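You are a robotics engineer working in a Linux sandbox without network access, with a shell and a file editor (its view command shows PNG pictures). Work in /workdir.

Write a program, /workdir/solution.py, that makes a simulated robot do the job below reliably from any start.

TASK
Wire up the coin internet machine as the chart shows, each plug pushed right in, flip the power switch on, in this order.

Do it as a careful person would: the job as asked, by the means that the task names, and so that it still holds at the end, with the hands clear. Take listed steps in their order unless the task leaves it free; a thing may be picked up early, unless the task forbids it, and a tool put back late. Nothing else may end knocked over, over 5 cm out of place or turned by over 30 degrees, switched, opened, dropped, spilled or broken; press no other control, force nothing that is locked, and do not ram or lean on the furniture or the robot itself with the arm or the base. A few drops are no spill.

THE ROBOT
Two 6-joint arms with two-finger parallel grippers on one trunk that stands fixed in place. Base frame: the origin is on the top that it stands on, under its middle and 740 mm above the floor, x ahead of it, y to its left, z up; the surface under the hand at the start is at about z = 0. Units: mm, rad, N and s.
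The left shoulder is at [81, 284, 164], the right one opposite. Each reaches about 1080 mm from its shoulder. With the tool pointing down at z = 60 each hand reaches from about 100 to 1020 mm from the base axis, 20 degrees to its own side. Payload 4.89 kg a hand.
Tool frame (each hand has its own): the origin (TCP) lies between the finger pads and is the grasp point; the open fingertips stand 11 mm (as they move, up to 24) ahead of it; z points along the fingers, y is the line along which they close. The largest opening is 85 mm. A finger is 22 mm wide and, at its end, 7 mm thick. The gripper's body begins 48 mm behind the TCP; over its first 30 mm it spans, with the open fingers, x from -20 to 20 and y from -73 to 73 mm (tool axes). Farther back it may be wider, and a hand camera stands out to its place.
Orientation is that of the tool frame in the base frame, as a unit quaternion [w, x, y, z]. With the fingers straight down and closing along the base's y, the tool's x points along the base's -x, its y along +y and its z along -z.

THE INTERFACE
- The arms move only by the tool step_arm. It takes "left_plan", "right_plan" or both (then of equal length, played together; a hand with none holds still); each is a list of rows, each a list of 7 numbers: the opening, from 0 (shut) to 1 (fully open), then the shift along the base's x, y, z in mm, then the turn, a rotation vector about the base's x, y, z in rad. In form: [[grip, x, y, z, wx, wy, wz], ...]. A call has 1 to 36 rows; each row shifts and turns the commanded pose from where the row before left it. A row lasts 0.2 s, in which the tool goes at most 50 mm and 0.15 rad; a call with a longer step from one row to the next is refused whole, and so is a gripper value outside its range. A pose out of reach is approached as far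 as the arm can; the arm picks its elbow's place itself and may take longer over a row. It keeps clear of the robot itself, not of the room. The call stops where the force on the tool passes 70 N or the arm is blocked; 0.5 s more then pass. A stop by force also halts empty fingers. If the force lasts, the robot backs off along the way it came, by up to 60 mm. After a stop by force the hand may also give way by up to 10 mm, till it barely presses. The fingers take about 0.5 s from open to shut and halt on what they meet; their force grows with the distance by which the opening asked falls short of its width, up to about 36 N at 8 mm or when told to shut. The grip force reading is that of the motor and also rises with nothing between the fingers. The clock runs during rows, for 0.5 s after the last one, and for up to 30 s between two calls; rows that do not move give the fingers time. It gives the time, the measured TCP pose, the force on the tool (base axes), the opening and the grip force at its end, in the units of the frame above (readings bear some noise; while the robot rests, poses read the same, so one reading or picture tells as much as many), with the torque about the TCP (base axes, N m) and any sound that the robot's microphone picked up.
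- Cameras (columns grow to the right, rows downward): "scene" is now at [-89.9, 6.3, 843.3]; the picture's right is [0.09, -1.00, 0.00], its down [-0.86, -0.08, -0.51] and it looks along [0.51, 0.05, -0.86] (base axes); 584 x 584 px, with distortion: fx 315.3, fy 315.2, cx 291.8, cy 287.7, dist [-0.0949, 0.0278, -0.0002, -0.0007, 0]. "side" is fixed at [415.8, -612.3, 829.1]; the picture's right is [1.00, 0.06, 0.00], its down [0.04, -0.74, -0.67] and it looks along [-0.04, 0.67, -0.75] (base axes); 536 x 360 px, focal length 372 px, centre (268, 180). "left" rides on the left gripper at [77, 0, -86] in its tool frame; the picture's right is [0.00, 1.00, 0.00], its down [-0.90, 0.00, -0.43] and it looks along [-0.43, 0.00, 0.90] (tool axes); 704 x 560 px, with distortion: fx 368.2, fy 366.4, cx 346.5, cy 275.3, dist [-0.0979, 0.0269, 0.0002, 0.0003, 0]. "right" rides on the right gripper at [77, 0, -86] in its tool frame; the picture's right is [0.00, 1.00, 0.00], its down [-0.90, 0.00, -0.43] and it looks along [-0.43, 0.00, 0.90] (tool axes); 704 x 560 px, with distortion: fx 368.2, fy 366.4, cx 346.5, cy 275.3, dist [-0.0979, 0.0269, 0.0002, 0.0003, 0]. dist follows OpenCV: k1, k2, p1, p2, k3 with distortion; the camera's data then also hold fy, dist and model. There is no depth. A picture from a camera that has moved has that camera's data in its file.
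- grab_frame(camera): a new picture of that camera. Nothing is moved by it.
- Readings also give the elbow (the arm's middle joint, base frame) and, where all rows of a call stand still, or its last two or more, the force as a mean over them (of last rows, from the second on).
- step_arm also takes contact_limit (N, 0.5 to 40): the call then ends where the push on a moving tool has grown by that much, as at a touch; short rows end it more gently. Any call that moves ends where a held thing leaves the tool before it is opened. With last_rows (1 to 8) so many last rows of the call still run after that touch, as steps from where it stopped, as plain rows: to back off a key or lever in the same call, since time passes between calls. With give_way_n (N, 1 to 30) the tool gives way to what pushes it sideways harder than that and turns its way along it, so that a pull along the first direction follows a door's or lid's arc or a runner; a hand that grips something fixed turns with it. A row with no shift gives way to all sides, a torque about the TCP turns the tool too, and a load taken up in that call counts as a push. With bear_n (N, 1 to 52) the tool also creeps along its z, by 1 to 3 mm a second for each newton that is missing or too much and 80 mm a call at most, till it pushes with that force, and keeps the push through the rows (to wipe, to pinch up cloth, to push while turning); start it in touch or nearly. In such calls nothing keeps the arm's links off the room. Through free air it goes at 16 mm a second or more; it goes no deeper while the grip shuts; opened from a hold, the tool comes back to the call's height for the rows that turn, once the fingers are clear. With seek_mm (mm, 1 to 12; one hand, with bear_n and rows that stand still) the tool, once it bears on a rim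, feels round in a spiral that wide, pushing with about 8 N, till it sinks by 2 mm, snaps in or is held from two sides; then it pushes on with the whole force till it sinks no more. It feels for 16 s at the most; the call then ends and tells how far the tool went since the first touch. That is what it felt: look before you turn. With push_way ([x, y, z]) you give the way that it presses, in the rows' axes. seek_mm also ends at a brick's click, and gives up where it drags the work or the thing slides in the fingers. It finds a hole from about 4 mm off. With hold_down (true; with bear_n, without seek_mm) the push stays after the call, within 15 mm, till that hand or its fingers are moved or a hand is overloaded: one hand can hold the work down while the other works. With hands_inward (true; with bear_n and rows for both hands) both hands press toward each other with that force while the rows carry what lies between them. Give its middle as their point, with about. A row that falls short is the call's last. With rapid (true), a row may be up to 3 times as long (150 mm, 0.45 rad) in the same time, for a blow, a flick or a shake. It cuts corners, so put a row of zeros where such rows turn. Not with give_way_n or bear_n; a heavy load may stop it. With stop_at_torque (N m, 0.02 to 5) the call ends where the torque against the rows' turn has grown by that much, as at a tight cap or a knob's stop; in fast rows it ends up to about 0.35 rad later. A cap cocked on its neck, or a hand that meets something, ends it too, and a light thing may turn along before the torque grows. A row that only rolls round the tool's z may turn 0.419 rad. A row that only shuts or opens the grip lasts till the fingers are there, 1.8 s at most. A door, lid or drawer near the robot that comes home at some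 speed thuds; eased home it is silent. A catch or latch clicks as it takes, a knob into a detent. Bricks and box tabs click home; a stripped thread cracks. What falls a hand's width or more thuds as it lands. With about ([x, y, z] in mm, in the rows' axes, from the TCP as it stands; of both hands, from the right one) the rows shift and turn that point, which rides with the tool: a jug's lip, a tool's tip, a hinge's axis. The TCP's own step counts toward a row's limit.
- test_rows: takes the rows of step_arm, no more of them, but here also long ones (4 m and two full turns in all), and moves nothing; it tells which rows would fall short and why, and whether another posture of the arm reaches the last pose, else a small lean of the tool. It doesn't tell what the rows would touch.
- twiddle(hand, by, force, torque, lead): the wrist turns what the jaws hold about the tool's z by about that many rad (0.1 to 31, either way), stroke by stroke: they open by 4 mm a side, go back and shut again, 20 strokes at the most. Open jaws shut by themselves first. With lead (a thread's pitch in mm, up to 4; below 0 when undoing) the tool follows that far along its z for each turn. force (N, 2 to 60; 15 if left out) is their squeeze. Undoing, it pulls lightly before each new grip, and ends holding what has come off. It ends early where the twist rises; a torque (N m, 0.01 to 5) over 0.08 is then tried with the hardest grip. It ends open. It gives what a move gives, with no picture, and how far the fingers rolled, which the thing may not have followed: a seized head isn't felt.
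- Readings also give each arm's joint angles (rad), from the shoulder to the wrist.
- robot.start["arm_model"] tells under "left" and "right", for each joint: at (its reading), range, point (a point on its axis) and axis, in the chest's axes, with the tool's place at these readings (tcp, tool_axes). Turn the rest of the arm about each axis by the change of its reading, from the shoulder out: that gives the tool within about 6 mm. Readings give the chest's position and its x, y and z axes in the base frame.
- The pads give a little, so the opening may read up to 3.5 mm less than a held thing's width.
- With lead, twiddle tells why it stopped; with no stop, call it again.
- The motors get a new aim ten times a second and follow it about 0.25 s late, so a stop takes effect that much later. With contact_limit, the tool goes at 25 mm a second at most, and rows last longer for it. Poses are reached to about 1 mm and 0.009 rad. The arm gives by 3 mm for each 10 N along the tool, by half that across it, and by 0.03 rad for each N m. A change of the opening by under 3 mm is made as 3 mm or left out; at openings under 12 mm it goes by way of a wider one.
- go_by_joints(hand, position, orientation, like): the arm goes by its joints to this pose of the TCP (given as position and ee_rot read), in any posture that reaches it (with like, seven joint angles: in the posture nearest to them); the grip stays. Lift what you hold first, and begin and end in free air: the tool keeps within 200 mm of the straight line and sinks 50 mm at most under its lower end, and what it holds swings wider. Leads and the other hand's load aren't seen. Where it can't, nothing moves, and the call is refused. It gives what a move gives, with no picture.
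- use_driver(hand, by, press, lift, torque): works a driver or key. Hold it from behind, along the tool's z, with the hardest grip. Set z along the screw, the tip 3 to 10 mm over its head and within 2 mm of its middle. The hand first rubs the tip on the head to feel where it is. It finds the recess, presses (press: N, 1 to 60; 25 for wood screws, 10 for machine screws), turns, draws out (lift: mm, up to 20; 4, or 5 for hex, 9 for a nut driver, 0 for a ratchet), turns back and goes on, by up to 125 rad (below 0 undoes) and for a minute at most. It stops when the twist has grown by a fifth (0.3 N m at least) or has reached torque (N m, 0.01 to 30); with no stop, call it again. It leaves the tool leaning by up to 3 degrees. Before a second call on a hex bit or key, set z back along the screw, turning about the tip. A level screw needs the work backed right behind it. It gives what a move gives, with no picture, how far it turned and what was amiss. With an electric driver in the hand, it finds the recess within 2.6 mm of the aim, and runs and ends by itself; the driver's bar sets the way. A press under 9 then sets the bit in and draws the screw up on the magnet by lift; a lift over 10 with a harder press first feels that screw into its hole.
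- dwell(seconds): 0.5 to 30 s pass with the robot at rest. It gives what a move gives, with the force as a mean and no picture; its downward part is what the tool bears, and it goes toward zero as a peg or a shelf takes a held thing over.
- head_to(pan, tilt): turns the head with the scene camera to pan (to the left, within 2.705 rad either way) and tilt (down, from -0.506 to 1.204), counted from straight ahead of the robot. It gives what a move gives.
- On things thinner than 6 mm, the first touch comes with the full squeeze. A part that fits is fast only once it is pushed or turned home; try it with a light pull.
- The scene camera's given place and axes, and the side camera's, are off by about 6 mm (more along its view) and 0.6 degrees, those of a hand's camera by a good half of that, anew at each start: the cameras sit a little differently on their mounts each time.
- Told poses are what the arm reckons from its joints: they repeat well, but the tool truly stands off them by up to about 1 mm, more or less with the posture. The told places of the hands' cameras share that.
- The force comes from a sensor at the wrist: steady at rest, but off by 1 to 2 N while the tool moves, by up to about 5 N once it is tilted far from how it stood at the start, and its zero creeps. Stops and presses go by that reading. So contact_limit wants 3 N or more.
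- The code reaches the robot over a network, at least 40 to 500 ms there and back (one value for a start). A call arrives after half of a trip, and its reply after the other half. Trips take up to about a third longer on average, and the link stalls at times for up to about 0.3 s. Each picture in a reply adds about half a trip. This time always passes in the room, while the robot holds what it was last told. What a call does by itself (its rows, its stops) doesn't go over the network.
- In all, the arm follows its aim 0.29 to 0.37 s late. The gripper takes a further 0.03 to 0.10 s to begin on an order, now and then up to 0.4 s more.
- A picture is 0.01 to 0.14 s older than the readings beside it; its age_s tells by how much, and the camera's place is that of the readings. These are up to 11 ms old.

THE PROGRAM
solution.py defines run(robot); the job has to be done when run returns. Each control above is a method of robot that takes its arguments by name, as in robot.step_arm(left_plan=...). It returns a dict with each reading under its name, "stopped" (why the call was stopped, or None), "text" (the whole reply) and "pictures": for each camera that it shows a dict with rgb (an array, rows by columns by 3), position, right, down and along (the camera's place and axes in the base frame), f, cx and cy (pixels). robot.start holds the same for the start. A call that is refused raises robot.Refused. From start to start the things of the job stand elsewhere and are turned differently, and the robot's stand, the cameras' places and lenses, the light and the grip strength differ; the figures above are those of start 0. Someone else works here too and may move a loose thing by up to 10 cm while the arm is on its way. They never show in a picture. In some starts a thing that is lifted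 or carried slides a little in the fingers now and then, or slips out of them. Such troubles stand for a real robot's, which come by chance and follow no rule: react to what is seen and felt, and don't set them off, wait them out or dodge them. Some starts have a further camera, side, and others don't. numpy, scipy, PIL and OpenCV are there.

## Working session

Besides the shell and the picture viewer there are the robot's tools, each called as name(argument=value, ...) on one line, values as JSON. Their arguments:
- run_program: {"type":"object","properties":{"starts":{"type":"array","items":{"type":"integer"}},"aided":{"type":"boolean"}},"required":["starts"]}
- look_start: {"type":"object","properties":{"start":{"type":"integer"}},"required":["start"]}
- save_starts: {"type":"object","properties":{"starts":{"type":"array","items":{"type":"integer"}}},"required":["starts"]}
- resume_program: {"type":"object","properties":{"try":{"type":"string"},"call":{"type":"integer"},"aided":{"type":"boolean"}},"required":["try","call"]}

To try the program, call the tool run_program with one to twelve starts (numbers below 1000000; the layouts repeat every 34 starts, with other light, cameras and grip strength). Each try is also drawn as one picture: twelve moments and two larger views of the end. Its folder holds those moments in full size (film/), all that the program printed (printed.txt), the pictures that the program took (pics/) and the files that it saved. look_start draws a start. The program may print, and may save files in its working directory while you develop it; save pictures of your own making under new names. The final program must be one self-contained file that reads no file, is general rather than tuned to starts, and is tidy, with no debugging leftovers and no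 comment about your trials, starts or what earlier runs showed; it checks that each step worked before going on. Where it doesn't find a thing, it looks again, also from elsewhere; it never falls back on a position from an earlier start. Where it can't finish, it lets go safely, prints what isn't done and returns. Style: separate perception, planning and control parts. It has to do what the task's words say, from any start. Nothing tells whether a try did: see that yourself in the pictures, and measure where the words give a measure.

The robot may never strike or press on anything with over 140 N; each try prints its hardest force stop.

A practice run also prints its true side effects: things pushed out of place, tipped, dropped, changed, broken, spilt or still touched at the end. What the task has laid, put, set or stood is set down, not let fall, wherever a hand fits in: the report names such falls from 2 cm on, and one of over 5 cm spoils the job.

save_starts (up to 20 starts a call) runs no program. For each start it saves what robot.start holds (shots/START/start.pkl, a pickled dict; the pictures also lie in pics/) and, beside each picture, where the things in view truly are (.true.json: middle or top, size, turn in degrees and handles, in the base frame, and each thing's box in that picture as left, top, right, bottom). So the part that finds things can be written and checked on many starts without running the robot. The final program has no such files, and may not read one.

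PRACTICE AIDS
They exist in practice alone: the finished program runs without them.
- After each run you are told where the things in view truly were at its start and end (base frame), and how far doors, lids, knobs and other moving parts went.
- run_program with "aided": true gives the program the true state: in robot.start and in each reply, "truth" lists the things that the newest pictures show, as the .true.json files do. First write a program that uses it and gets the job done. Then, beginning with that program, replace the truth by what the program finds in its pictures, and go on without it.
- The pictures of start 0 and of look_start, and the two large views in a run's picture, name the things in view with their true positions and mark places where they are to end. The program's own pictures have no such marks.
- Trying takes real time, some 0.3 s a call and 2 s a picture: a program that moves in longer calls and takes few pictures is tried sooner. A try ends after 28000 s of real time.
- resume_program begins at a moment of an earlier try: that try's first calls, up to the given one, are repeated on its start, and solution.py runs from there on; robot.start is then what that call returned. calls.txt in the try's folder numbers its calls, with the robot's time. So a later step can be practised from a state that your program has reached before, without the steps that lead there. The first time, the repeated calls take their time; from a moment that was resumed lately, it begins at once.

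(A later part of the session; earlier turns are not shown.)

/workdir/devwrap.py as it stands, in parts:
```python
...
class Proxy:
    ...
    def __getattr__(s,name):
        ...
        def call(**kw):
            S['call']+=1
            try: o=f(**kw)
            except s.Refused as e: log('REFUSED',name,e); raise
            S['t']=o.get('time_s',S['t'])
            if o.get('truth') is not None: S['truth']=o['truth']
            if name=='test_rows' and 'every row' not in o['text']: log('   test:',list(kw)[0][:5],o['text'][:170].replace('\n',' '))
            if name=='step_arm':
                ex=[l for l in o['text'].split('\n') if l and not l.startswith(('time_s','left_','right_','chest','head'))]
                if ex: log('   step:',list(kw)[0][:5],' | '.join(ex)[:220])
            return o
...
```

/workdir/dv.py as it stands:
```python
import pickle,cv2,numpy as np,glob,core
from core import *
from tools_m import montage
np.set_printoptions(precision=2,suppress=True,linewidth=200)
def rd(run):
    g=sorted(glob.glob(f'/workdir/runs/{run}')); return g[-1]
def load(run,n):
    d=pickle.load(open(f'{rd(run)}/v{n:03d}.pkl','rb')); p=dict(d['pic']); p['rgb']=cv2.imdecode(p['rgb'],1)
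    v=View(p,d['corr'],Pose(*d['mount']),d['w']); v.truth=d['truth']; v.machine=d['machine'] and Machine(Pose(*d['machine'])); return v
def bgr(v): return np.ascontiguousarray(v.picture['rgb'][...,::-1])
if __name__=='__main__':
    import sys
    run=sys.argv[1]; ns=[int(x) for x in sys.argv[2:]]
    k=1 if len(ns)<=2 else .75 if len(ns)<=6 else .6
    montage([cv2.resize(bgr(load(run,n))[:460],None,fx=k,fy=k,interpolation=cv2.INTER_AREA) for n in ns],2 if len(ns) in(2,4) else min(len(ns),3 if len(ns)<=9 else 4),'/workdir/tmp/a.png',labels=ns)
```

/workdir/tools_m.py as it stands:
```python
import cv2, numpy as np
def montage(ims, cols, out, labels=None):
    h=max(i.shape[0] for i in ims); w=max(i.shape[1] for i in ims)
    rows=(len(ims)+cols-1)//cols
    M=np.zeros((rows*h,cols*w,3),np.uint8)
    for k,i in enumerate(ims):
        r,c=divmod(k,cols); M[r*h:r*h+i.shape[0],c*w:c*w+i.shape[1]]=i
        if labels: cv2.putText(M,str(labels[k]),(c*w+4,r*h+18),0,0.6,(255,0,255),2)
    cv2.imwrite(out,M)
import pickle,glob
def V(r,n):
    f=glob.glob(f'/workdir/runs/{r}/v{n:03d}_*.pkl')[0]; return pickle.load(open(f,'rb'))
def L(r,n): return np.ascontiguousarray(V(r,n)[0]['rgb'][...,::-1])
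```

```bash
cd /workdir; head -150 runs/008_start0/log.txt | cut -c1-230
```

```text
   1.9 c1      step: left_ left joints allow a turn about the tool's z of: [3.142, -2.793]
   1.9 c2   view 1 left [398.9 240.1 370. ] w 28.0 tool-told [ 0.2 -0.  -0.4]
   4.5 c3      step: right right joints allow a turn about the tool's z of: [2.793, -3.142]
   4.5 c4   view 2 right [ 400.2 -240.5  369.8] w 28.4 tool-told [-0.2  0.7 -0.4]
   4.5 c4   rough machine [427.1 -15.1   0. ]
   8.3 c6      step: left_ left joints allow a turn about the tool's z of: [2.269, -3.665]
  11.0 c8      step: right right joints allow a turn about the tool's z of: [2.269, -3.665]
  11.0 c9   view 3 right [316.6 -59.5 200.3] w 28.4 tool-told [-0.4  0.  -0. ]
  13.7 c11     step: right right joints allow a turn about the tool's z of: [2.793, -3.142]
  13.7 c12  view 4 right [357.1 -90.4 109.8] w 28.4 tool-told [-0.6  0.3  0.1]
  16.8 c14     step: right right joints allow a turn about the tool's z of: [1.745, -4.189]
  16.8 c15  view 5 right [357.  -20.3 110.3] w 28.4 tool-told [-0.2  0.1  0.2]
  16.8 c15  calib [-2.8 -0.1 -5.6] [-2.   3.4 -2.8] [426.8 -15.6   0.1] 0.11
  21.9 c17     step: right right joints allow a turn about the tool's z of: [3.665, -2.269]
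  25.8 c19     step: left_ left joints allow a turn about the tool's z of: [3.665, -2.269]
  25.8 c20  view 6 left [316.8  60.7 199.6] w 28.0 tool-told [ 0.6  0.  -0.1]
  28.5 c22     step: left_ left joints allow a turn about the tool's z of: [3.142, -2.793]
  28.5 c23  view 7 left [357.3  89.9 110.1] w 28.0 tool-told [-0.1 -0.2  0.2]
  31.6 c25     step: left_ left joints allow a turn about the tool's z of: [4.189, -1.745]
  31.6 c26  view 8 left [357.2  19.7 109.8] w 28.0 tool-told [-0.4  0.6  0.3]
  31.6 c26  calib [ 1.1 -1.  -4. ] [ 1.2  1.7 -2.3] [427.  -14.5  -0.1] 0.32
  35.7 c28     step: left_ left joints allow a turn about the tool's z of: [2.967, -2.967]
  35.7 c29  view 9 left [370.7 289.8 320.5] w 28.0 tool-told [ 0.   0.1 -0.7]
  35.7 c29    loose grey [327. 230.] -26 ; red [303. 183.] 5 ; red [285. 323.] 7 ; yell [371. 177.] -16 ; yell [305. -53.] -17 ; gree [ 335. -109.] 2
  38.3 c31     step: left_ left joints allow a turn about the tool's z of: [2.967, -2.967]
  38.3 c32  view 10 left [380.1 259.7 320.3] w 28.0 tool-told [-0.  -0.  -0.3]
  38.3 c32    loose grey [384. 347.] -26 ; grey [327. 230.] -26 ; red [302. 182.] 5 ; red [285. 322.] 7 ; yell [370. 177.] -16 ; yell [305. -54.] -16 ; gree [ 335. -110.] 1
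  41.3 c34     step: left_ left joints allow a turn about the tool's z of: [2.793, -3.142]
  41.3 c35  view 11 left [434.9 348.6 234.4] w 28.0 tool-told [-0.1 -0.3 -0.3]
  41.3 c35    loose grey [385. 347.] -26 ; grey [328. 229.] -26 ; red [285. 322.] 7 ; red [303. 182.] 5 ; yell [371. 177.] -16 ; yell [305. -54.] -16 ; gree [ 335. -110.] 1
  41.3 c36     test: left_ left hand would fall short: row 7 (row 7: the arm would meet the robot's body; short by 4.0 mm and 0.0 rad; another posture of the arm reaches the last pose)
  41.3 c37     test: left_ left hand would fall short: row 7 (row 7: the arm would meet the robot's body; short by 4.0 mm and 0.0 rad; another posture of the arm reaches the last pose)
  41.3 c38     test: left_ left hand would fall short: row 8 (row 8: the arm would meet the robot's body; short by 4.0 mm and 0.0 rad; another posture of the arm reaches the last pose)
  41.3 c39     test: left_ left hand would fall short: row 6 (row 6: the arm would meet the robot's body; short by 4.0 mm and 0.0 rad; another posture of the arm reaches the last pose)
  41.3 c40  GRASP grey [385.3 346.7   7. ] -26 -> coin PULSE {'side': 'left', 'direct': True, 'lean': 10, 'slide': -2, 'gap': 1.8, 'opening': 28.0, 'flipped': False, 'cost': 0.5, 'spot': None}
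  47.6 c42     step: left_ left joints allow a turn about the tool's z of: [2.269, -3.84]
  47.6 c43  view 12 left [372.2 352.   95.2] w 28.0 tool-told [-0.1 -0.3  0.4]
  49.9 c44     step: left_ left joints allow a turn about the tool's z of: [2.269, -3.665]
  52.0 c45     step: left_ left joints allow a turn about the tool's z of: [2.269, -3.665]
  53.6 c46     step: left_ left joints allow a turn about the tool's z of: [2.269, -3.665]
  53.6 c47  view 13 left [381.1 349.7  27.7] w 16.0 tool-told [ 0.1 -0.5  0. ]
  53.6 c47    held fit grey d [0.6 0.1 0. ] q0.73 TRUE d[ 0.7  0.4 -0. ] h0 tilt90 z[0.0, 14.0]
  53.6 c47    took grey w 16.0 plug in tool [-2.2  0.1 21.4] F [ 0.4 -0.2  0.6]
  59.7 c48     step: left_ left joints allow a turn about the tool's z of: [2.793, -3.142]
  59.7 c49  view 14 left [379.4 340.2  60.7] w 16.0 tool-told [ 0.  -0.   0.4]
  59.7 c49    held fit grey d [ 0.5  0.3 -0. ] q0.56 TRUE d[ 0.3 -0.6 -0.4] h-0 tilt90 z[33.0, 47.0]
  59.7 c49    hole [ 0.  -0.2  1.5]
  61.7 c50     step: left_ left joints allow a turn about the tool's z of: [2.793, -3.142]
  63.0 c51     step: left_ left joints allow a turn about the tool's z of: [2.793, -3.142]
  64.4 c52     step: left_ left joints allow a turn about the tool's z of: [2.793, -3.142]
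  65.9 c53     step: left_ left joints allow a turn about the tool's z of: [2.793, -3.142]
  65.9 c53      push  4.5 short 12.0 depth 2.0 yz [ 0.1 -0. ] F [-0.4  0.1  0.2] 
  67.5 c54     step: left_ left joints allow a turn about the tool's z of: [2.793, -3.142]
  67.5 c54      push  1.8 short 10.2 depth 3.8 yz [-0.6  0.1] F [-0.7  0.2  0.2] 
  69.1 c55     step: left_ left joints allow a turn about the tool's z of: [2.793, -3.142]
  69.1 c55      push  1.8 short 8.7 depth 5.3 yz [-0.1 -0.1] F [-3.2  0.9  0.9] 
  69.1 c55    enters (0, 0) True
  70.7 c56     step: left_ left joints allow a turn about the tool's z of: [2.793, -3.142]
  70.7 c56      push  2.0 short 8.0 depth 6.0 yz [-0.1  0.1] F [-4.9 -0.3  0.9] 
  72.3 c57     step: left_ left joints allow a turn about the tool's z of: [2.793, -3.142]
  72.3 c57      push  2.0 short 7.0 depth 7.0 yz [-0.   0.2] F [-7.8  1.9  1.5] 
  73.8 c58     step: left_ left joints allow a turn about the tool's z of: [2.793, -3.142]
  73.8 c58      push  2.0 short 4.4 depth 9.6 yz [-0.1  0.1] F [-6.8 -0.3  1.6] 
  75.4 c59     step: left_ left joints allow a turn about the tool's z of: [2.793, -3.142]
  75.4 c59      push  2.0 short 3.6 depth 10.4 yz [0.2 0.5] F [-10.7  -0.5   0.8] 
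  77.0 c60     step: left_ left joints allow a turn about the tool's z of: [2.793, -3.142]
  77.0 c60      push  2.0 short 2.9 depth 11.1 yz [-0.1  0.4] F [-15.    1.7   4.3] 
  78.5 c61     step: left_ left joints allow a turn about the tool's z of: [2.793, -3.142]
  78.5 c61      push  2.0 short 2.1 depth 11.9 yz [0.1 0.6] F [-18.5  -0.1   2.9] 
  80.1 c62     step: left_ left joints allow a turn about the tool's z of: [2.793, -3.142]
  80.1 c62      push  2.0 short -0.6 depth 14.6 yz [0.1 0.5] F [-16.2   0.1   1.4] 
  81.7 c63     step: left_ left joints allow a turn about the tool's z of: [2.793, -3.142] | heard: snap
  81.7 c63      push  2.0 short -2.2 depth 16.2 yz [0.  0.5] F [-18.7  -0.8   1.9] SNAP
  83.2 c64     step: left_ left joints allow a turn about the tool's z of: [2.793, -3.142]
  83.2 c64      push  2.0 short -2.2 depth 16.2 yz [0.1 0.6] F [-24.9   2.3   3.4] 
  84.8 c65     step: left_ left joints allow a turn about the tool's z of: [2.793, -3.142]
  84.8 c65      push  2.0 short -2.3 depth 16.3 yz [0.  0.5] F [-29.7   2.8   2.5] 
  86.3 c66     step: left_ left joints allow a turn about the tool's z of: [2.793, -3.142]
  86.3 c66      push -7.6 short -2.3 depth 16.3 yz [0.  0.3] F [-5.9 -0.6 -3.9] 
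  87.9 c67     step: left_ left joints allow a turn about the tool's z of: [2.793, -3.142]
  87.9 c67      push -1.5 short -2.3 depth 16.3 yz [0.  0.2] F [-0.4 -0.1 -6.3] 
  90.6 c68     step: left_ left joints allow a turn about the tool's z of: [2.793, -3.142]
  92.4 c69     step: left_ left joints allow a turn about the tool's z of: [2.793, -3.142]
  94.9 c71     step: left_ left joints allow a turn about the tool's z of: [3.142, -2.793]
  94.9 c72  view 15 left [378.2 229.6 234.8] w 28.0 tool-told [-0.1 -0.1 -0.6]
  94.9 c72    loose grey [327. 230.] -24 ; red [302. 182.] 6 ; red [285. 322.] 7 ; yell [371. 177.] -16 ; yell [305. -54.] -16 ; gree [ 335. -111.] 1
  94.9 c73     test: left_ left hand would fall short: row 3, 4, 5 (row 3: the arm would meet the robot's body; short by 21.0 mm and 0.0 rad; another posture of the arm reaches the last pose)
  94.9 c74     test: left_ left hand would fall short: row 5, 6, 7 (row 5: the arm would meet the robot's body; short by 21.0 mm and 0.0 rad; another posture of the arm reaches the last pose)
  94.9 c75     test: left_ left hand would fall short: row 5, 6, 7 (row 5: the arm would meet the robot's body; short by 21.0 mm and 0.0 rad; another posture of the arm reaches the last pose)
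  94.9 c76     test: left_ left hand would fall short: row 6, 7, 8 (row 6: the arm would meet the robot's body; short by 21.0 mm and 0.0 rad; another posture of the arm reaches the last pose)
  94.9 c77     test: left_ left hand would fall short: row 4, 5, 6 (row 4: the arm would meet the robot's body; short by 21.0 mm and 0.0 rad; another posture of the arm reaches the last pose)
  94.9 c78  GRASP grey [326.9 230.2   7. ] -24 -> timer COIN {'side': 'left', 'direct': True, 'lean': 10, 'slide': -2, 'gap': 1.8, 'opening': 28.0, 'flipped': False, 'cost': 0.5, 'spot': None}
 100.7 c80     step: left_ left joints allow a turn about the tool's z of: [2.793, -3.316]
 100.7 c81  view 16 left [313.8 235.4  95.3] w 28.0 tool-told [-0.1 -0.3  0. ]
 102.8 c82     step: left_ left joints allow a turn about the tool's z of: [2.793, -3.316]
 105.0 c83     step: left_ left joints allow a turn about the tool's z of: [2.793, -3.142]
 106.6 c84     step: left_ left joints allow a turn about the tool's z of: [2.793, -3.142]
 106.6 c85  view 17 left [322.3 233.   27.6] w 16.0 tool-told [ 0.1 -0.5  0.4]
 106.6 c85    held fit grey d [0.1 0.  0. ] q0.79 TRUE d[1.1 0.1 0. ] h1 tilt90 z[0.0, 14.0]
 106.6 c85    took grey w 16.0 plug in tool [-2.5  0.  21.7] F [ 0.5 -0.3  0.7]
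 113.6 c86     step: left_ left joints allow a turn about the tool's z of: [3.142, -2.793]
 113.6 c87  view 18 left [379.4 239.5  61.2] w 16.0 tool-told [-0.2  0.2 -0.2]
 113.6 c87    held fit grey d [ 0.6  0.3 -0. ] q0.67 TRUE d[-0.  -0.3  0. ] h1 tilt90 z[33.0, 47.0]
 113.6 c87    hole [0.  0.  0.8]
 115.6 c88     step: left_ left joints allow a turn about the tool's z of: [3.142, -2.793]
 117.0 c89     step: left_ left joints allow a turn about the tool's z of: [3.142, -2.793]
 118.7 c90     step: left_ left joints allow a turn about the tool's z of: [3.142, -2.793]
 120.2 c91     step: left_ left joints allow a turn about the tool's z of: [3.142, -2.793]
 120.2 c91      push  4.5 short 12.9 depth 1.1 yz [-0.1 -0.3] F [-0.2 -0.5  0. ] 
 121.8 c92     step: left_ left joints allow a turn about the tool's z of: [3.142, -2.793]
 121.8 c92      push  1.8 short 11.2 depth 2.8 yz [-0.1 -0.2] F [-0.2  0.  -0.2] 
 123.4 c93     step: left_ left joints allow a turn about the tool's z of: [3.142, -2.793]
 123.4 c93      push  1.8 short 10.0 depth 4.0 yz [-0.6  0.1] F [-2.5  0.2  0.5] 
 125.0 c94     step: left_ left joints allow a turn about the tool's z of: [3.142, -2.793]
 125.0 c94      push  1.8 short 8.9 depth 5.1 yz [-0.4  0.1] F [-5.9 -0.5  1.1] 
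 125.0 c94    enters (0, 0) True
 126.5 c95     step: left_ left joints allow a turn about the tool's z of: [3.142, -2.793]
 126.5 c95      push  2.0 short 8.0 depth 6.0 yz [-0.5  0.3] F [-9.3 -0.5  2.2] 
 128.1 c96     step: left_ left joints allow a turn about the tool's z of: [3.142, -2.793]
 128.1 c96      push  2.0 short 5.3 depth 8.7 yz [-0.4  0.2] F [-6.2 -1.6  0.9] 
 129.7 c97     step: left_ left joints allow a turn about the tool's z of: [3.142, -2.793]
 129.7 c97      push  2.0 short 4.5 depth 9.5 yz [-0.4  0.2] F [-10.1  -1.1   2.2] 
 131.3 c98     step: left_ left joints allow a turn about the tool's z of: [3.142, -2.793]
 131.3 c98      push  2.0 short 3.9 depth 10.1 yz [-0.6  0.3] F [-14.8   1.1   3.8] 
 132.9 c99     step: left_ left joints allow a turn about the tool's z of: [3.142, -2.793]
 132.9 c99      push  2.0 short 3.5 depth 10.5 yz [-0.5  0.5] F [-18.1   1.8   2.2] 
 134.4 c100    step: left_ left joints allow a turn about the tool's z of: [3.142, -2.793]
 134.4 c100     push  2.0 short 2.8 depth 11.2 yz [-0.3  0.5] F [-24.4  -1.1   2.9] 
 136.0 c101    step: left_ left joints allow a turn about the tool's z of: [3.142, -2.793] | heard: snap
 136.0 c101     push  2.0 short -1.3 depth 15.3 yz [-0.5  0.4] F [-16.2   0.2   1.2] SNAP
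 137.6 c102    step: left_ left joints allow a turn about the tool's z of: [3.142, -2.793]
 137.6 c102     push  2.0 short -1.3 depth 15.3 yz [-0.4  0.5] F [-23.7   1.4   3.2] 
 139.2 c103    step: left_ left joints allow a turn about the tool's z of: [3.142, -2.793]
 139.2 c103     push  2.0 short -1.3 depth 15.3 yz [-0.3  0.5] F [-30.3   1.7   5.1] 
 140.7 c104    step: left_ left joints allow a turn about the tool's z of: [3.142, -2.793]
 140.7 c104     push -7.7 short -1.4 depth 15.4 yz [-0.3  0.2] F [-2.9 -1.1 -5.1] 
 142.8 c105    step: left_ left joints allow a turn about the tool's z of: [3.142, -2.793]
 144.5 c106    step: left_ left joints allow a turn about the tool's z of: [3.142, -2.793]
 147.0 c108    step: left_ left joints allow a turn about the tool's z of: [3.142, -2.793]
 147.0 c109 view 19 left [352.1 183.3 235.8] w 28.0 tool-told [-0.1 -0.1 -0.9]
 147.0 c109   loose red [302. 183.] 7 ; red [294. 308.] 4 ; yell [370. 177.] -15 ; yell [305. -53.] -16 ; gree [ 335. -110.] 2
 147.0 c110 GRASP red [302.2 183.1   7. ] 7 -> supply 5 V {'side': 'left', 'direct': True, 'lean': 15, 'slide': -2, 'gap': 5.2, 'opening': 28.0, 'flipped': False, 'cost': 0.8, 'spot': None}
 151.0 c112    step: left_ left joints allow a turn about the tool's z of: [3.665, -2.443]
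 151.0 c113 view 20 left [283.  180.3  94.5] w 28.0 tool-told [0.3 0.1 0.1]
 153.1 c114    step: left_ left joints allow a turn about the tool's z of: [3.665, -2.443]
 155.3 c115    step: left_ left joints allow a turn about the tool's z of: [3.665, -2.443]
 156.9 c116    step: left_ left joints allow a turn about the tool's z of: [3.665, -2.443]
 156.9 c117 view 21 left [294.8 181.4  30.7] w 16.0 tool-told [ 0.  -0.1  0.1]
 156.9 c117   held fit red d [0.  0.1 0. ] q0.94 TRUE d[0.2 0.5 0. ] h0 tilt90 z[0.0, 14.0]
 156.9 c117   took red w 16.0 plug in tool [-1.6  0.1 25.1] F [ 0.4 -0.4  0.9]
```

View /workdir/runs/008_start0/film.png

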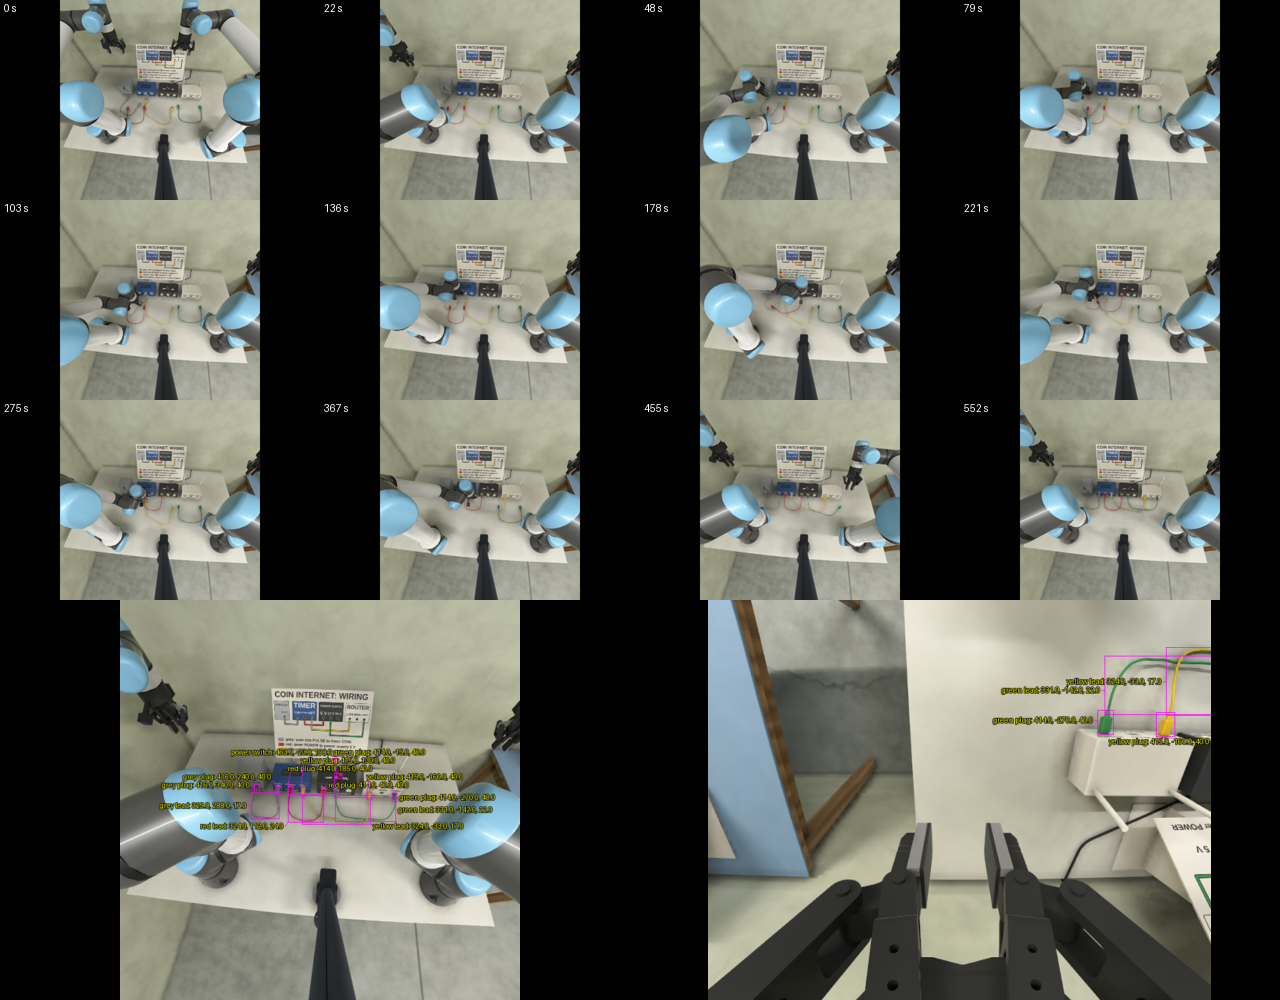

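```bash
cd /workdir; sed -i "s/not l.startswith(('time_s','left_','right_','chest','head'))/not l.startswith(('time_s','left_','right_','chest','head','left j','right j'))/" devwrap.py; tail -n +150 runs/008_start0/log.txt | grep -v "joints allow a turn about the tool's z of: \[[-0-9., ]*\]$" | grep -v -e "push " -e "test:" -e "step:.*snap" | cut -c1-215
```

```text
 156.9 c117   took red w 16.0 plug in tool [-1.6  0.1 25.1] F [ 0.4 -0.4  0.9]
 168.4 c119 view 22 left [382.9  40.3  64. ] w 16.0 tool-told [-0.2  0.2 -0. ]
 168.4 c119   held fit red d [-0.1  0.   0. ] q0.92 TRUE d[ 0.5  0.2 -0.1] h0 tilt90 z[33.0, 47.0]
 168.4 c119   hole [ 0.  -0.3  0. ]
 179.8 c126   enters (0, 0) True
 197.4 c138 view 23 left [344.6 306.9 235.3] w 28.0 tool-told [-0.2 -0.2 -0.5]
 197.4 c138   loose red [305. 283.] 61 ; yell [371. 177.] -16 ; yell [305. -53.] -16 ; gree [ 335. -110.] 2
 197.4 c139 GRASP red [304.5 282.8   7. ] 61 -> timer POWER {'side': 'left', 'direct': False, 'lean': 0, 'slide': 0.0, 'gap': 1.8, 'opening': 22.0, 'flipped': False, 'cost': 6.6, 'spot': array([351.5, 255.1,   7. ])
 202.1 c142 view 24 left [303.8 282.6  95.4] w 22.0 tool-told [-0.3  0.9 -0.1]
 208.0 c146 view 25 left [305.1 283.   26. ] w 16.0 tool-told [-0.4  0.8  0.1]
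 208.0 c146   held fit red d [-0.4  0.3  0. ] q0.94 TRUE d[ 0.5 -1.  -0. ] h0 tilt89 z[0.0, 14.0]
 208.0 c146   took red w 16.0 plug in tool [ 1.1  0.3 19.1] F [-0.5 -0.3  2.8]
 223.0 c152 view 26 left [401.8 255.3 235.3] w 28.0 tool-told [-0.2 -0.2 -0.4]
 223.0 c152   loose red [352. 249.] 34 ; yell [371. 177.] -16 ; yell [305. -54.] -16 ; gree [ 335. -110.] 2
 223.0 c153 GRASP red [352.1 248.9   7. ] 34 -> timer POWER {'side': 'left', 'direct': False, 'lean': 15, 'slide': 16.875, 'gap': 1.8, 'opening': 22.0, 'flipped': False, 'cost': 19.625, 'spot': array([352.2, 135.1, 
 227.2 c156 view 27 left [352.2 248.3  95.3] w 22.0 tool-told [-0.3  0.4  0.1]
 231.5 c158    step: left_ left joints allow a turn about the tool's z of: [3.84, -2.094] | stopped in row 6 (left hand): the force on the tool changed by as much as was asked; the commanded pose now lies on the row
 235.1 c160 PRINT Trying again: the fingers meet something beside the red plug.
 237.9 c163 view 28 left [401.7 248.5 235.3] w 28.0 tool-told [-0.1  0.1 -0.6]
 237.9 c163   loose red [353. 252.] 38 ; yell [371. 177.] -16 ; yell [305. -53.] -16 ; gree [ 335. -110.] 2
 237.9 c164 GRASP red [352.6 251.7   7. ] 38 -> timer POWER {'side': 'left', 'direct': True, 'lean': 27, 'slide': -7, 'gap': 1.8, 'opening': 28.0, 'flipped': False, 'cost': 16.425, 'spot': None}
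 242.4 c167 view 29 left [322.7 227.6  94.9] w 28.0 tool-told [-0.2  0.6  0.6]
 248.3 c171 view 30 left [339.4 240.1  28.4] w 16.0 tool-told [-0.2  0.6  0.3]
 248.3 c171   held fit red d [0.5 0.4 0. ] q0.87 TRUE d[ 0.5 -0.7 -0. ] h-0 tilt90 z[0.0, 15.0]
 248.3 c171   took red w 16.0 plug in tool [-6.3  0.4 27.5] F [-0.1 -0.5  1.9]
 255.8 c173 view 31 left [371.  185.2  61.3] w 16.0 tool-told [0.4 0.1 0.3]
 255.8 c173   held fit red d [ 0.1 -0.2 -0. ] q0.90 TRUE d[ 0.3 -0.4  0.1] h-0 tilt91 z[32.0, 47.0]
 255.8 c173   hole [0.  0.  0.8]
 268.3 c181   enters (0, 0) True
 291.4 c196 view 32 right [355.1 -52.8 234.7] w 28.4 tool-told [-0.1 -0.1 -0.5]
 291.4 c196   loose yell [305. -55.] -15 ; yell [370. 176.] -15 ; gree [ 335. -112.] 1 ; gree [ 341. -302.] 2
 291.4 c197 GRASP yellow [304.8 -55.1   7. ] -15 -> router LAN {'side': 'right', 'direct': True, 'lean': 15, 'slide': -2, 'gap': 1.8, 'opening': 28.0, 'flipped': False, 'cost': 0.0, 'spot': None}
 295.4 c200 view 33 right [285.8 -50.6  95.7] w 28.4 tool-told [0.  0.1 0. ]
 301.4 c204 view 34 right [297.5 -51.8  27.8] w 16.0 tool-told [-0.2 -0.2 -0. ]
 301.4 c204   held fit yellow d [-0.2 -0.8  0. ] q0.92 TRUE d[ 1.1  0.4 -0. ] h-0 tilt90 z[0.0, 14.0]
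 301.4 c204   took yellow w 16.0 plug in tool [-2.1 -0.8 22. ] F [-0.6 -0.7  1.3]
 311.7 c206 view 35 right [ 379.8 -159.9   60.9] w 16.0 tool-told [-0.3 -0.1 -0.6]
 311.7 c206   held fit yellow d [-0.2  0.  -0. ] q0.90 TRUE d[0.6 0.8 0.5] h0 tilt90 z[33.0, 47.0]
 311.7 c206   hole [-0.  -0.3 -0.3]
 322.6 c213   enters (0, 0) True
 350.3 c231 view 36 left [420.7 176.6 235.4] w 28.0 tool-told [-0.5 -0.3 -0.7]
 350.3 c231   loose yell [368. 166.] 32 ; gree [ 335. -110.] 1 ; gree [ 341. -302.] 2
 350.3 c232 GRASP yellow [368.4 165.8   7. ] 32 -> timer NET {'side': 'left', 'direct': True, 'lean': 15, 'slide': -7, 'gap': 1.8, 'opening': 22.0, 'flipped': False, 'cost': 1.225, 'spot': None}
 354.6 c235 view 37 left [346.6 152.8  94.3] w 22.0 tool-told [0.1 0.6 0.2]
 360.4 c239 view 38 left [358.7 158.4  27.9] w 16.0 tool-told [0.1 0.6 0.1]
 360.4 c239   held fit yellow d [-0.4  0.2  0. ] q0.93 TRUE d[ 0.5 -0.8  0. ] h-0 tilt90 z[0.0, 14.0]
 360.4 c239   took yellow w 16.0 plug in tool [-6.1  0.2 23.4] F [ 0.7 -0.7  1.2]
 366.7 c241 view 39 left [374.8 130.8  61.1] w 16.0 tool-told [0.1 0.1 0.4]
 366.7 c241   held fit yellow d [-0.   0.1 -0. ] q0.92 TRUE d[ 1.7 -0.3 -0.5] h1 tilt90 z[33.0, 47.0]
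 366.7 c241   hole [0. 0. 1.]
 379.2 c249   enters (0, 0) True
 404.3 c265 view 40 right [ 384.8 -110.3  235.5] w 28.0 tool-told [ 0.   0.  -0.6]
 404.3 c265   loose gree [ 335. -112.] 2 ; gree [ 341. -302.] 1
 404.3 c266 GRASP green [ 334.5 -112.     7. ] 2 -> supply 12 V {'side': 'right', 'direct': True, 'lean': 15, 'slide': -2, 'gap': 1.8, 'opening': 28.0, 'flipped': False, 'cost': 0.0, 'spot': None}
 408.1 c269 view 41 right [ 314.7 -112.3   95.1] w 28.0 tool-told [-0.3  0.2  0. ]
 413.9 c273 view 42 right [ 326.2 -111.1   27.7] w 16.0 tool-told [-0.3 -0.1 -0.1]
 413.9 c273   held fit green d [ 0.1 -0.7  0. ] q0.89 TRUE d[0.8 0.7 0. ] h-0 tilt90 z[0.0, 14.0]
 413.9 c273   took green w 16.0 plug in tool [-2.8 -0.7 22.1] F [-1.  -0.8  1.6]
 423.3 c275 view 43 right [381.9 -14.7  60.9] w 16.0 tool-told [-0.3 -0.   0.2]
 423.3 c275   held fit green d [ 0.1 -0.  -0. ] q0.88 TRUE d[ 0.7  0.4 -0.5] h-1 tilt90 z[33.0, 47.0]
 423.3 c275   hole [0.  0.  0.5]
 435.8 c283   enters (0, 0) True
 454.8 c296 view 44 right [ 391.8 -302.2  235.3] w 28.0 tool-told [-0.4 -0.  -0.3]
 454.8 c296   loose gree [ 343. -296.] -40
 454.8 c297 GRASP green [ 343.2 -296.4    7. ] -40 -> router POWER {'side': 'right', 'direct': True, 'lean': 15, 'slide': -2, 'gap': 1.8, 'opening': 28.0, 'flipped': False, 'cost': 0.0, 'spot': None}
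 459.2 c300 view 45 right [ 328.2 -283.7   95. ] w 28.0 tool-told [ 0.2 -0.4  0.2]
 465.0 c304 view 46 right [ 336.2 -290.6   28.2] w 16.0 tool-told [ 0.5 -0.3  0. ]
 465.0 c304   held fit green d [ 0.1 -0.6  0. ] q0.86 TRUE d[ 0.1  0.9 -0. ] h-0 tilt90 z[0.0, 14.0]
 465.0 c304   took green w 16.0 plug in tool [-2.2 -0.6 22.6] F [ 0.2 -0.5  2.3]
 471.8 c306 view 47 right [ 383.3 -269.9   61. ] w 16.0 tool-told [-0.1 -0.   0. ]
 471.8 c306   held fit green d [-0.3 -0.1 -0. ] q0.86 TRUE d[1.1 0.7 0.2] h0 tilt90 z[33.0, 47.0]
 471.8 c306   hole [-0.  -0.2 -0.3]
 484.3 c314   enters (0, 0) True
 507.8 c329 view 48 left [421.3 -14.6 202.1] w 28.0 tool-told [0.7 0.1 0.4]
 507.8 c329 switch False
 523.7 c338    step: left_ left joints allow a turn about the tool's z of: [3.665, -2.443] | heard: click
 543.6 c352 view 49 left [421.9 -14.3 201.5] w 28.0 tool-told [ 0.4 -0.1 -0.3]
 543.6 c352 switch True
 545.8 c355 view 50 left [423.2 -14.3 202.3] w 28.0 tool-told [0.  0.1 0.1]
 545.8 c355 switch True
 552.1 c359 PRINT The machine is wired up and switched on.
 552.1 c359 SUMMARY ['reloc-red', 'reloc-red', 'the fingers meet something beside the red plug.', 'The machine is wired up and switched on.'] ['1/19N/[0.,,0.5]', '1/24N/[-0.5,,0.4]', '1/25N/[-0.3,,0.5]', '1/22N/[-0.
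```

```bash
cd /workdir; python dv.py 008_start0 23 26 27 28 30 39; sed -n '/c206 view 35/,/view 36/p' runs/008_start0/log.txt | grep push; grep -A3 "c158" runs/008_start0/log.txt | cut -c1-400; sed -n 330,352p runs/008_start0/calls.txt | cut -c1-200
```

```text
 318.0 c210     push  4.5 short 11.7 depth 1.3 yz [-0.1  0.3] F [-0.7  0.5  0.4] 
 319.5 c211     push  1.8 short 10.3 depth 2.7 yz [0.2 0. ] F [-3.2 -0.3  0.4] 
 321.1 c212     push  1.8 short 9.4 depth 3.6 yz [0.3 0. ] F [-5.1 -0.7  1.3] 
 322.6 c213     push  1.8 short 7.1 depth 5.9 yz [-0.2 -0.1] F [-4.   0.9  1.8] 
 324.2 c214     push  2.0 short 6.3 depth 6.7 yz [ 0.1 -0.1] F [-6.9 -0.4  2.5] 
 325.8 c215     push  2.0 short 5.5 depth 7.5 yz [-0.1  0.2] F [-9.6  1.6  1.5] 
 327.4 c216     push  2.0 short 3.9 depth 9.1 yz [0.2 0.3] F [-11.   -0.4   1.1] 
 329.0 c217     push  2.0 short 3.9 depth 9.1 yz [-0.   0.4] F [-15.4   1.2   1.7] 
 330.5 c218     push  2.0 short 0.7 depth 12.3 yz [-0.1  0.3] F [-12.1   0.3   0.2] SNAP
 332.1 c219     push  2.0 short -0.1 depth 13.1 yz [0.1 0.4] F [-16.   -1.9   1. ] 
 333.7 c220     push  2.0 short -0.2 depth 13.2 yz [0.1 0.4] F [-23.    0.1   2.1] 
 335.2 c221     push  2.0 short -0.3 depth 13.3 yz [0.2 0.4] F [-29.6  -0.    3.5] 
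 336.9 c222     push -7.5 short -0.3 depth 13.3 yz [0.1 0.3] F [-5.3 -0.2 -3.1] 
 338.4 c223     push -1.4 short -0.2 depth 13.2 yz [0.1 0.2] F [-3.7 -0.3 -4.2] 
 340.1 c224     push -0.9 short -0.3 depth 13.3 yz [0.1 0.1] F [-1.5  0.2 -2.8] 
 231.5 c158    step: left_ left joints allow a turn about the tool's z of: [3.84, -2.094] | stopped in row 6 (left hand): the force on the tool changed by as much as was asked; the commanded pose now lies on the row's line, as far along as the too
 232.9 c159    step: left_ left joints allow a turn about the tool's z of: [3.84, -2.094]
 235.1 c160    step: left_ left joints allow a turn about the tool's z of: [3.84, -2.094]
 235.1 c160 PRINT Trying again: the fingers meet something beside the red plug.
330 509.9 s step_arm
331 512.6 s step_arm
332 514.2 s step_arm
333 515.8 s step_arm
334 517.4 s step_arm
335 519.0 s step_arm
336 520.5 s step_arm
337 522.1 s step_arm
338 523.7 s step_arm
339 525.2 s step_arm
340 526.8 s step_arm
341 528.4 s step_arm
342 530.0 s step_arm
343 531.6 s step_arm
344 533.1 s step_arm
345 534.7 s step_arm
346 536.3 s step_arm
347 537.9 s step_arm
348 539.4 s step_arm
349 541.8 s step_arm
350 542.1 s test_rows
351 543.6 s step_arm
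352 543.9 s grab_frame
```

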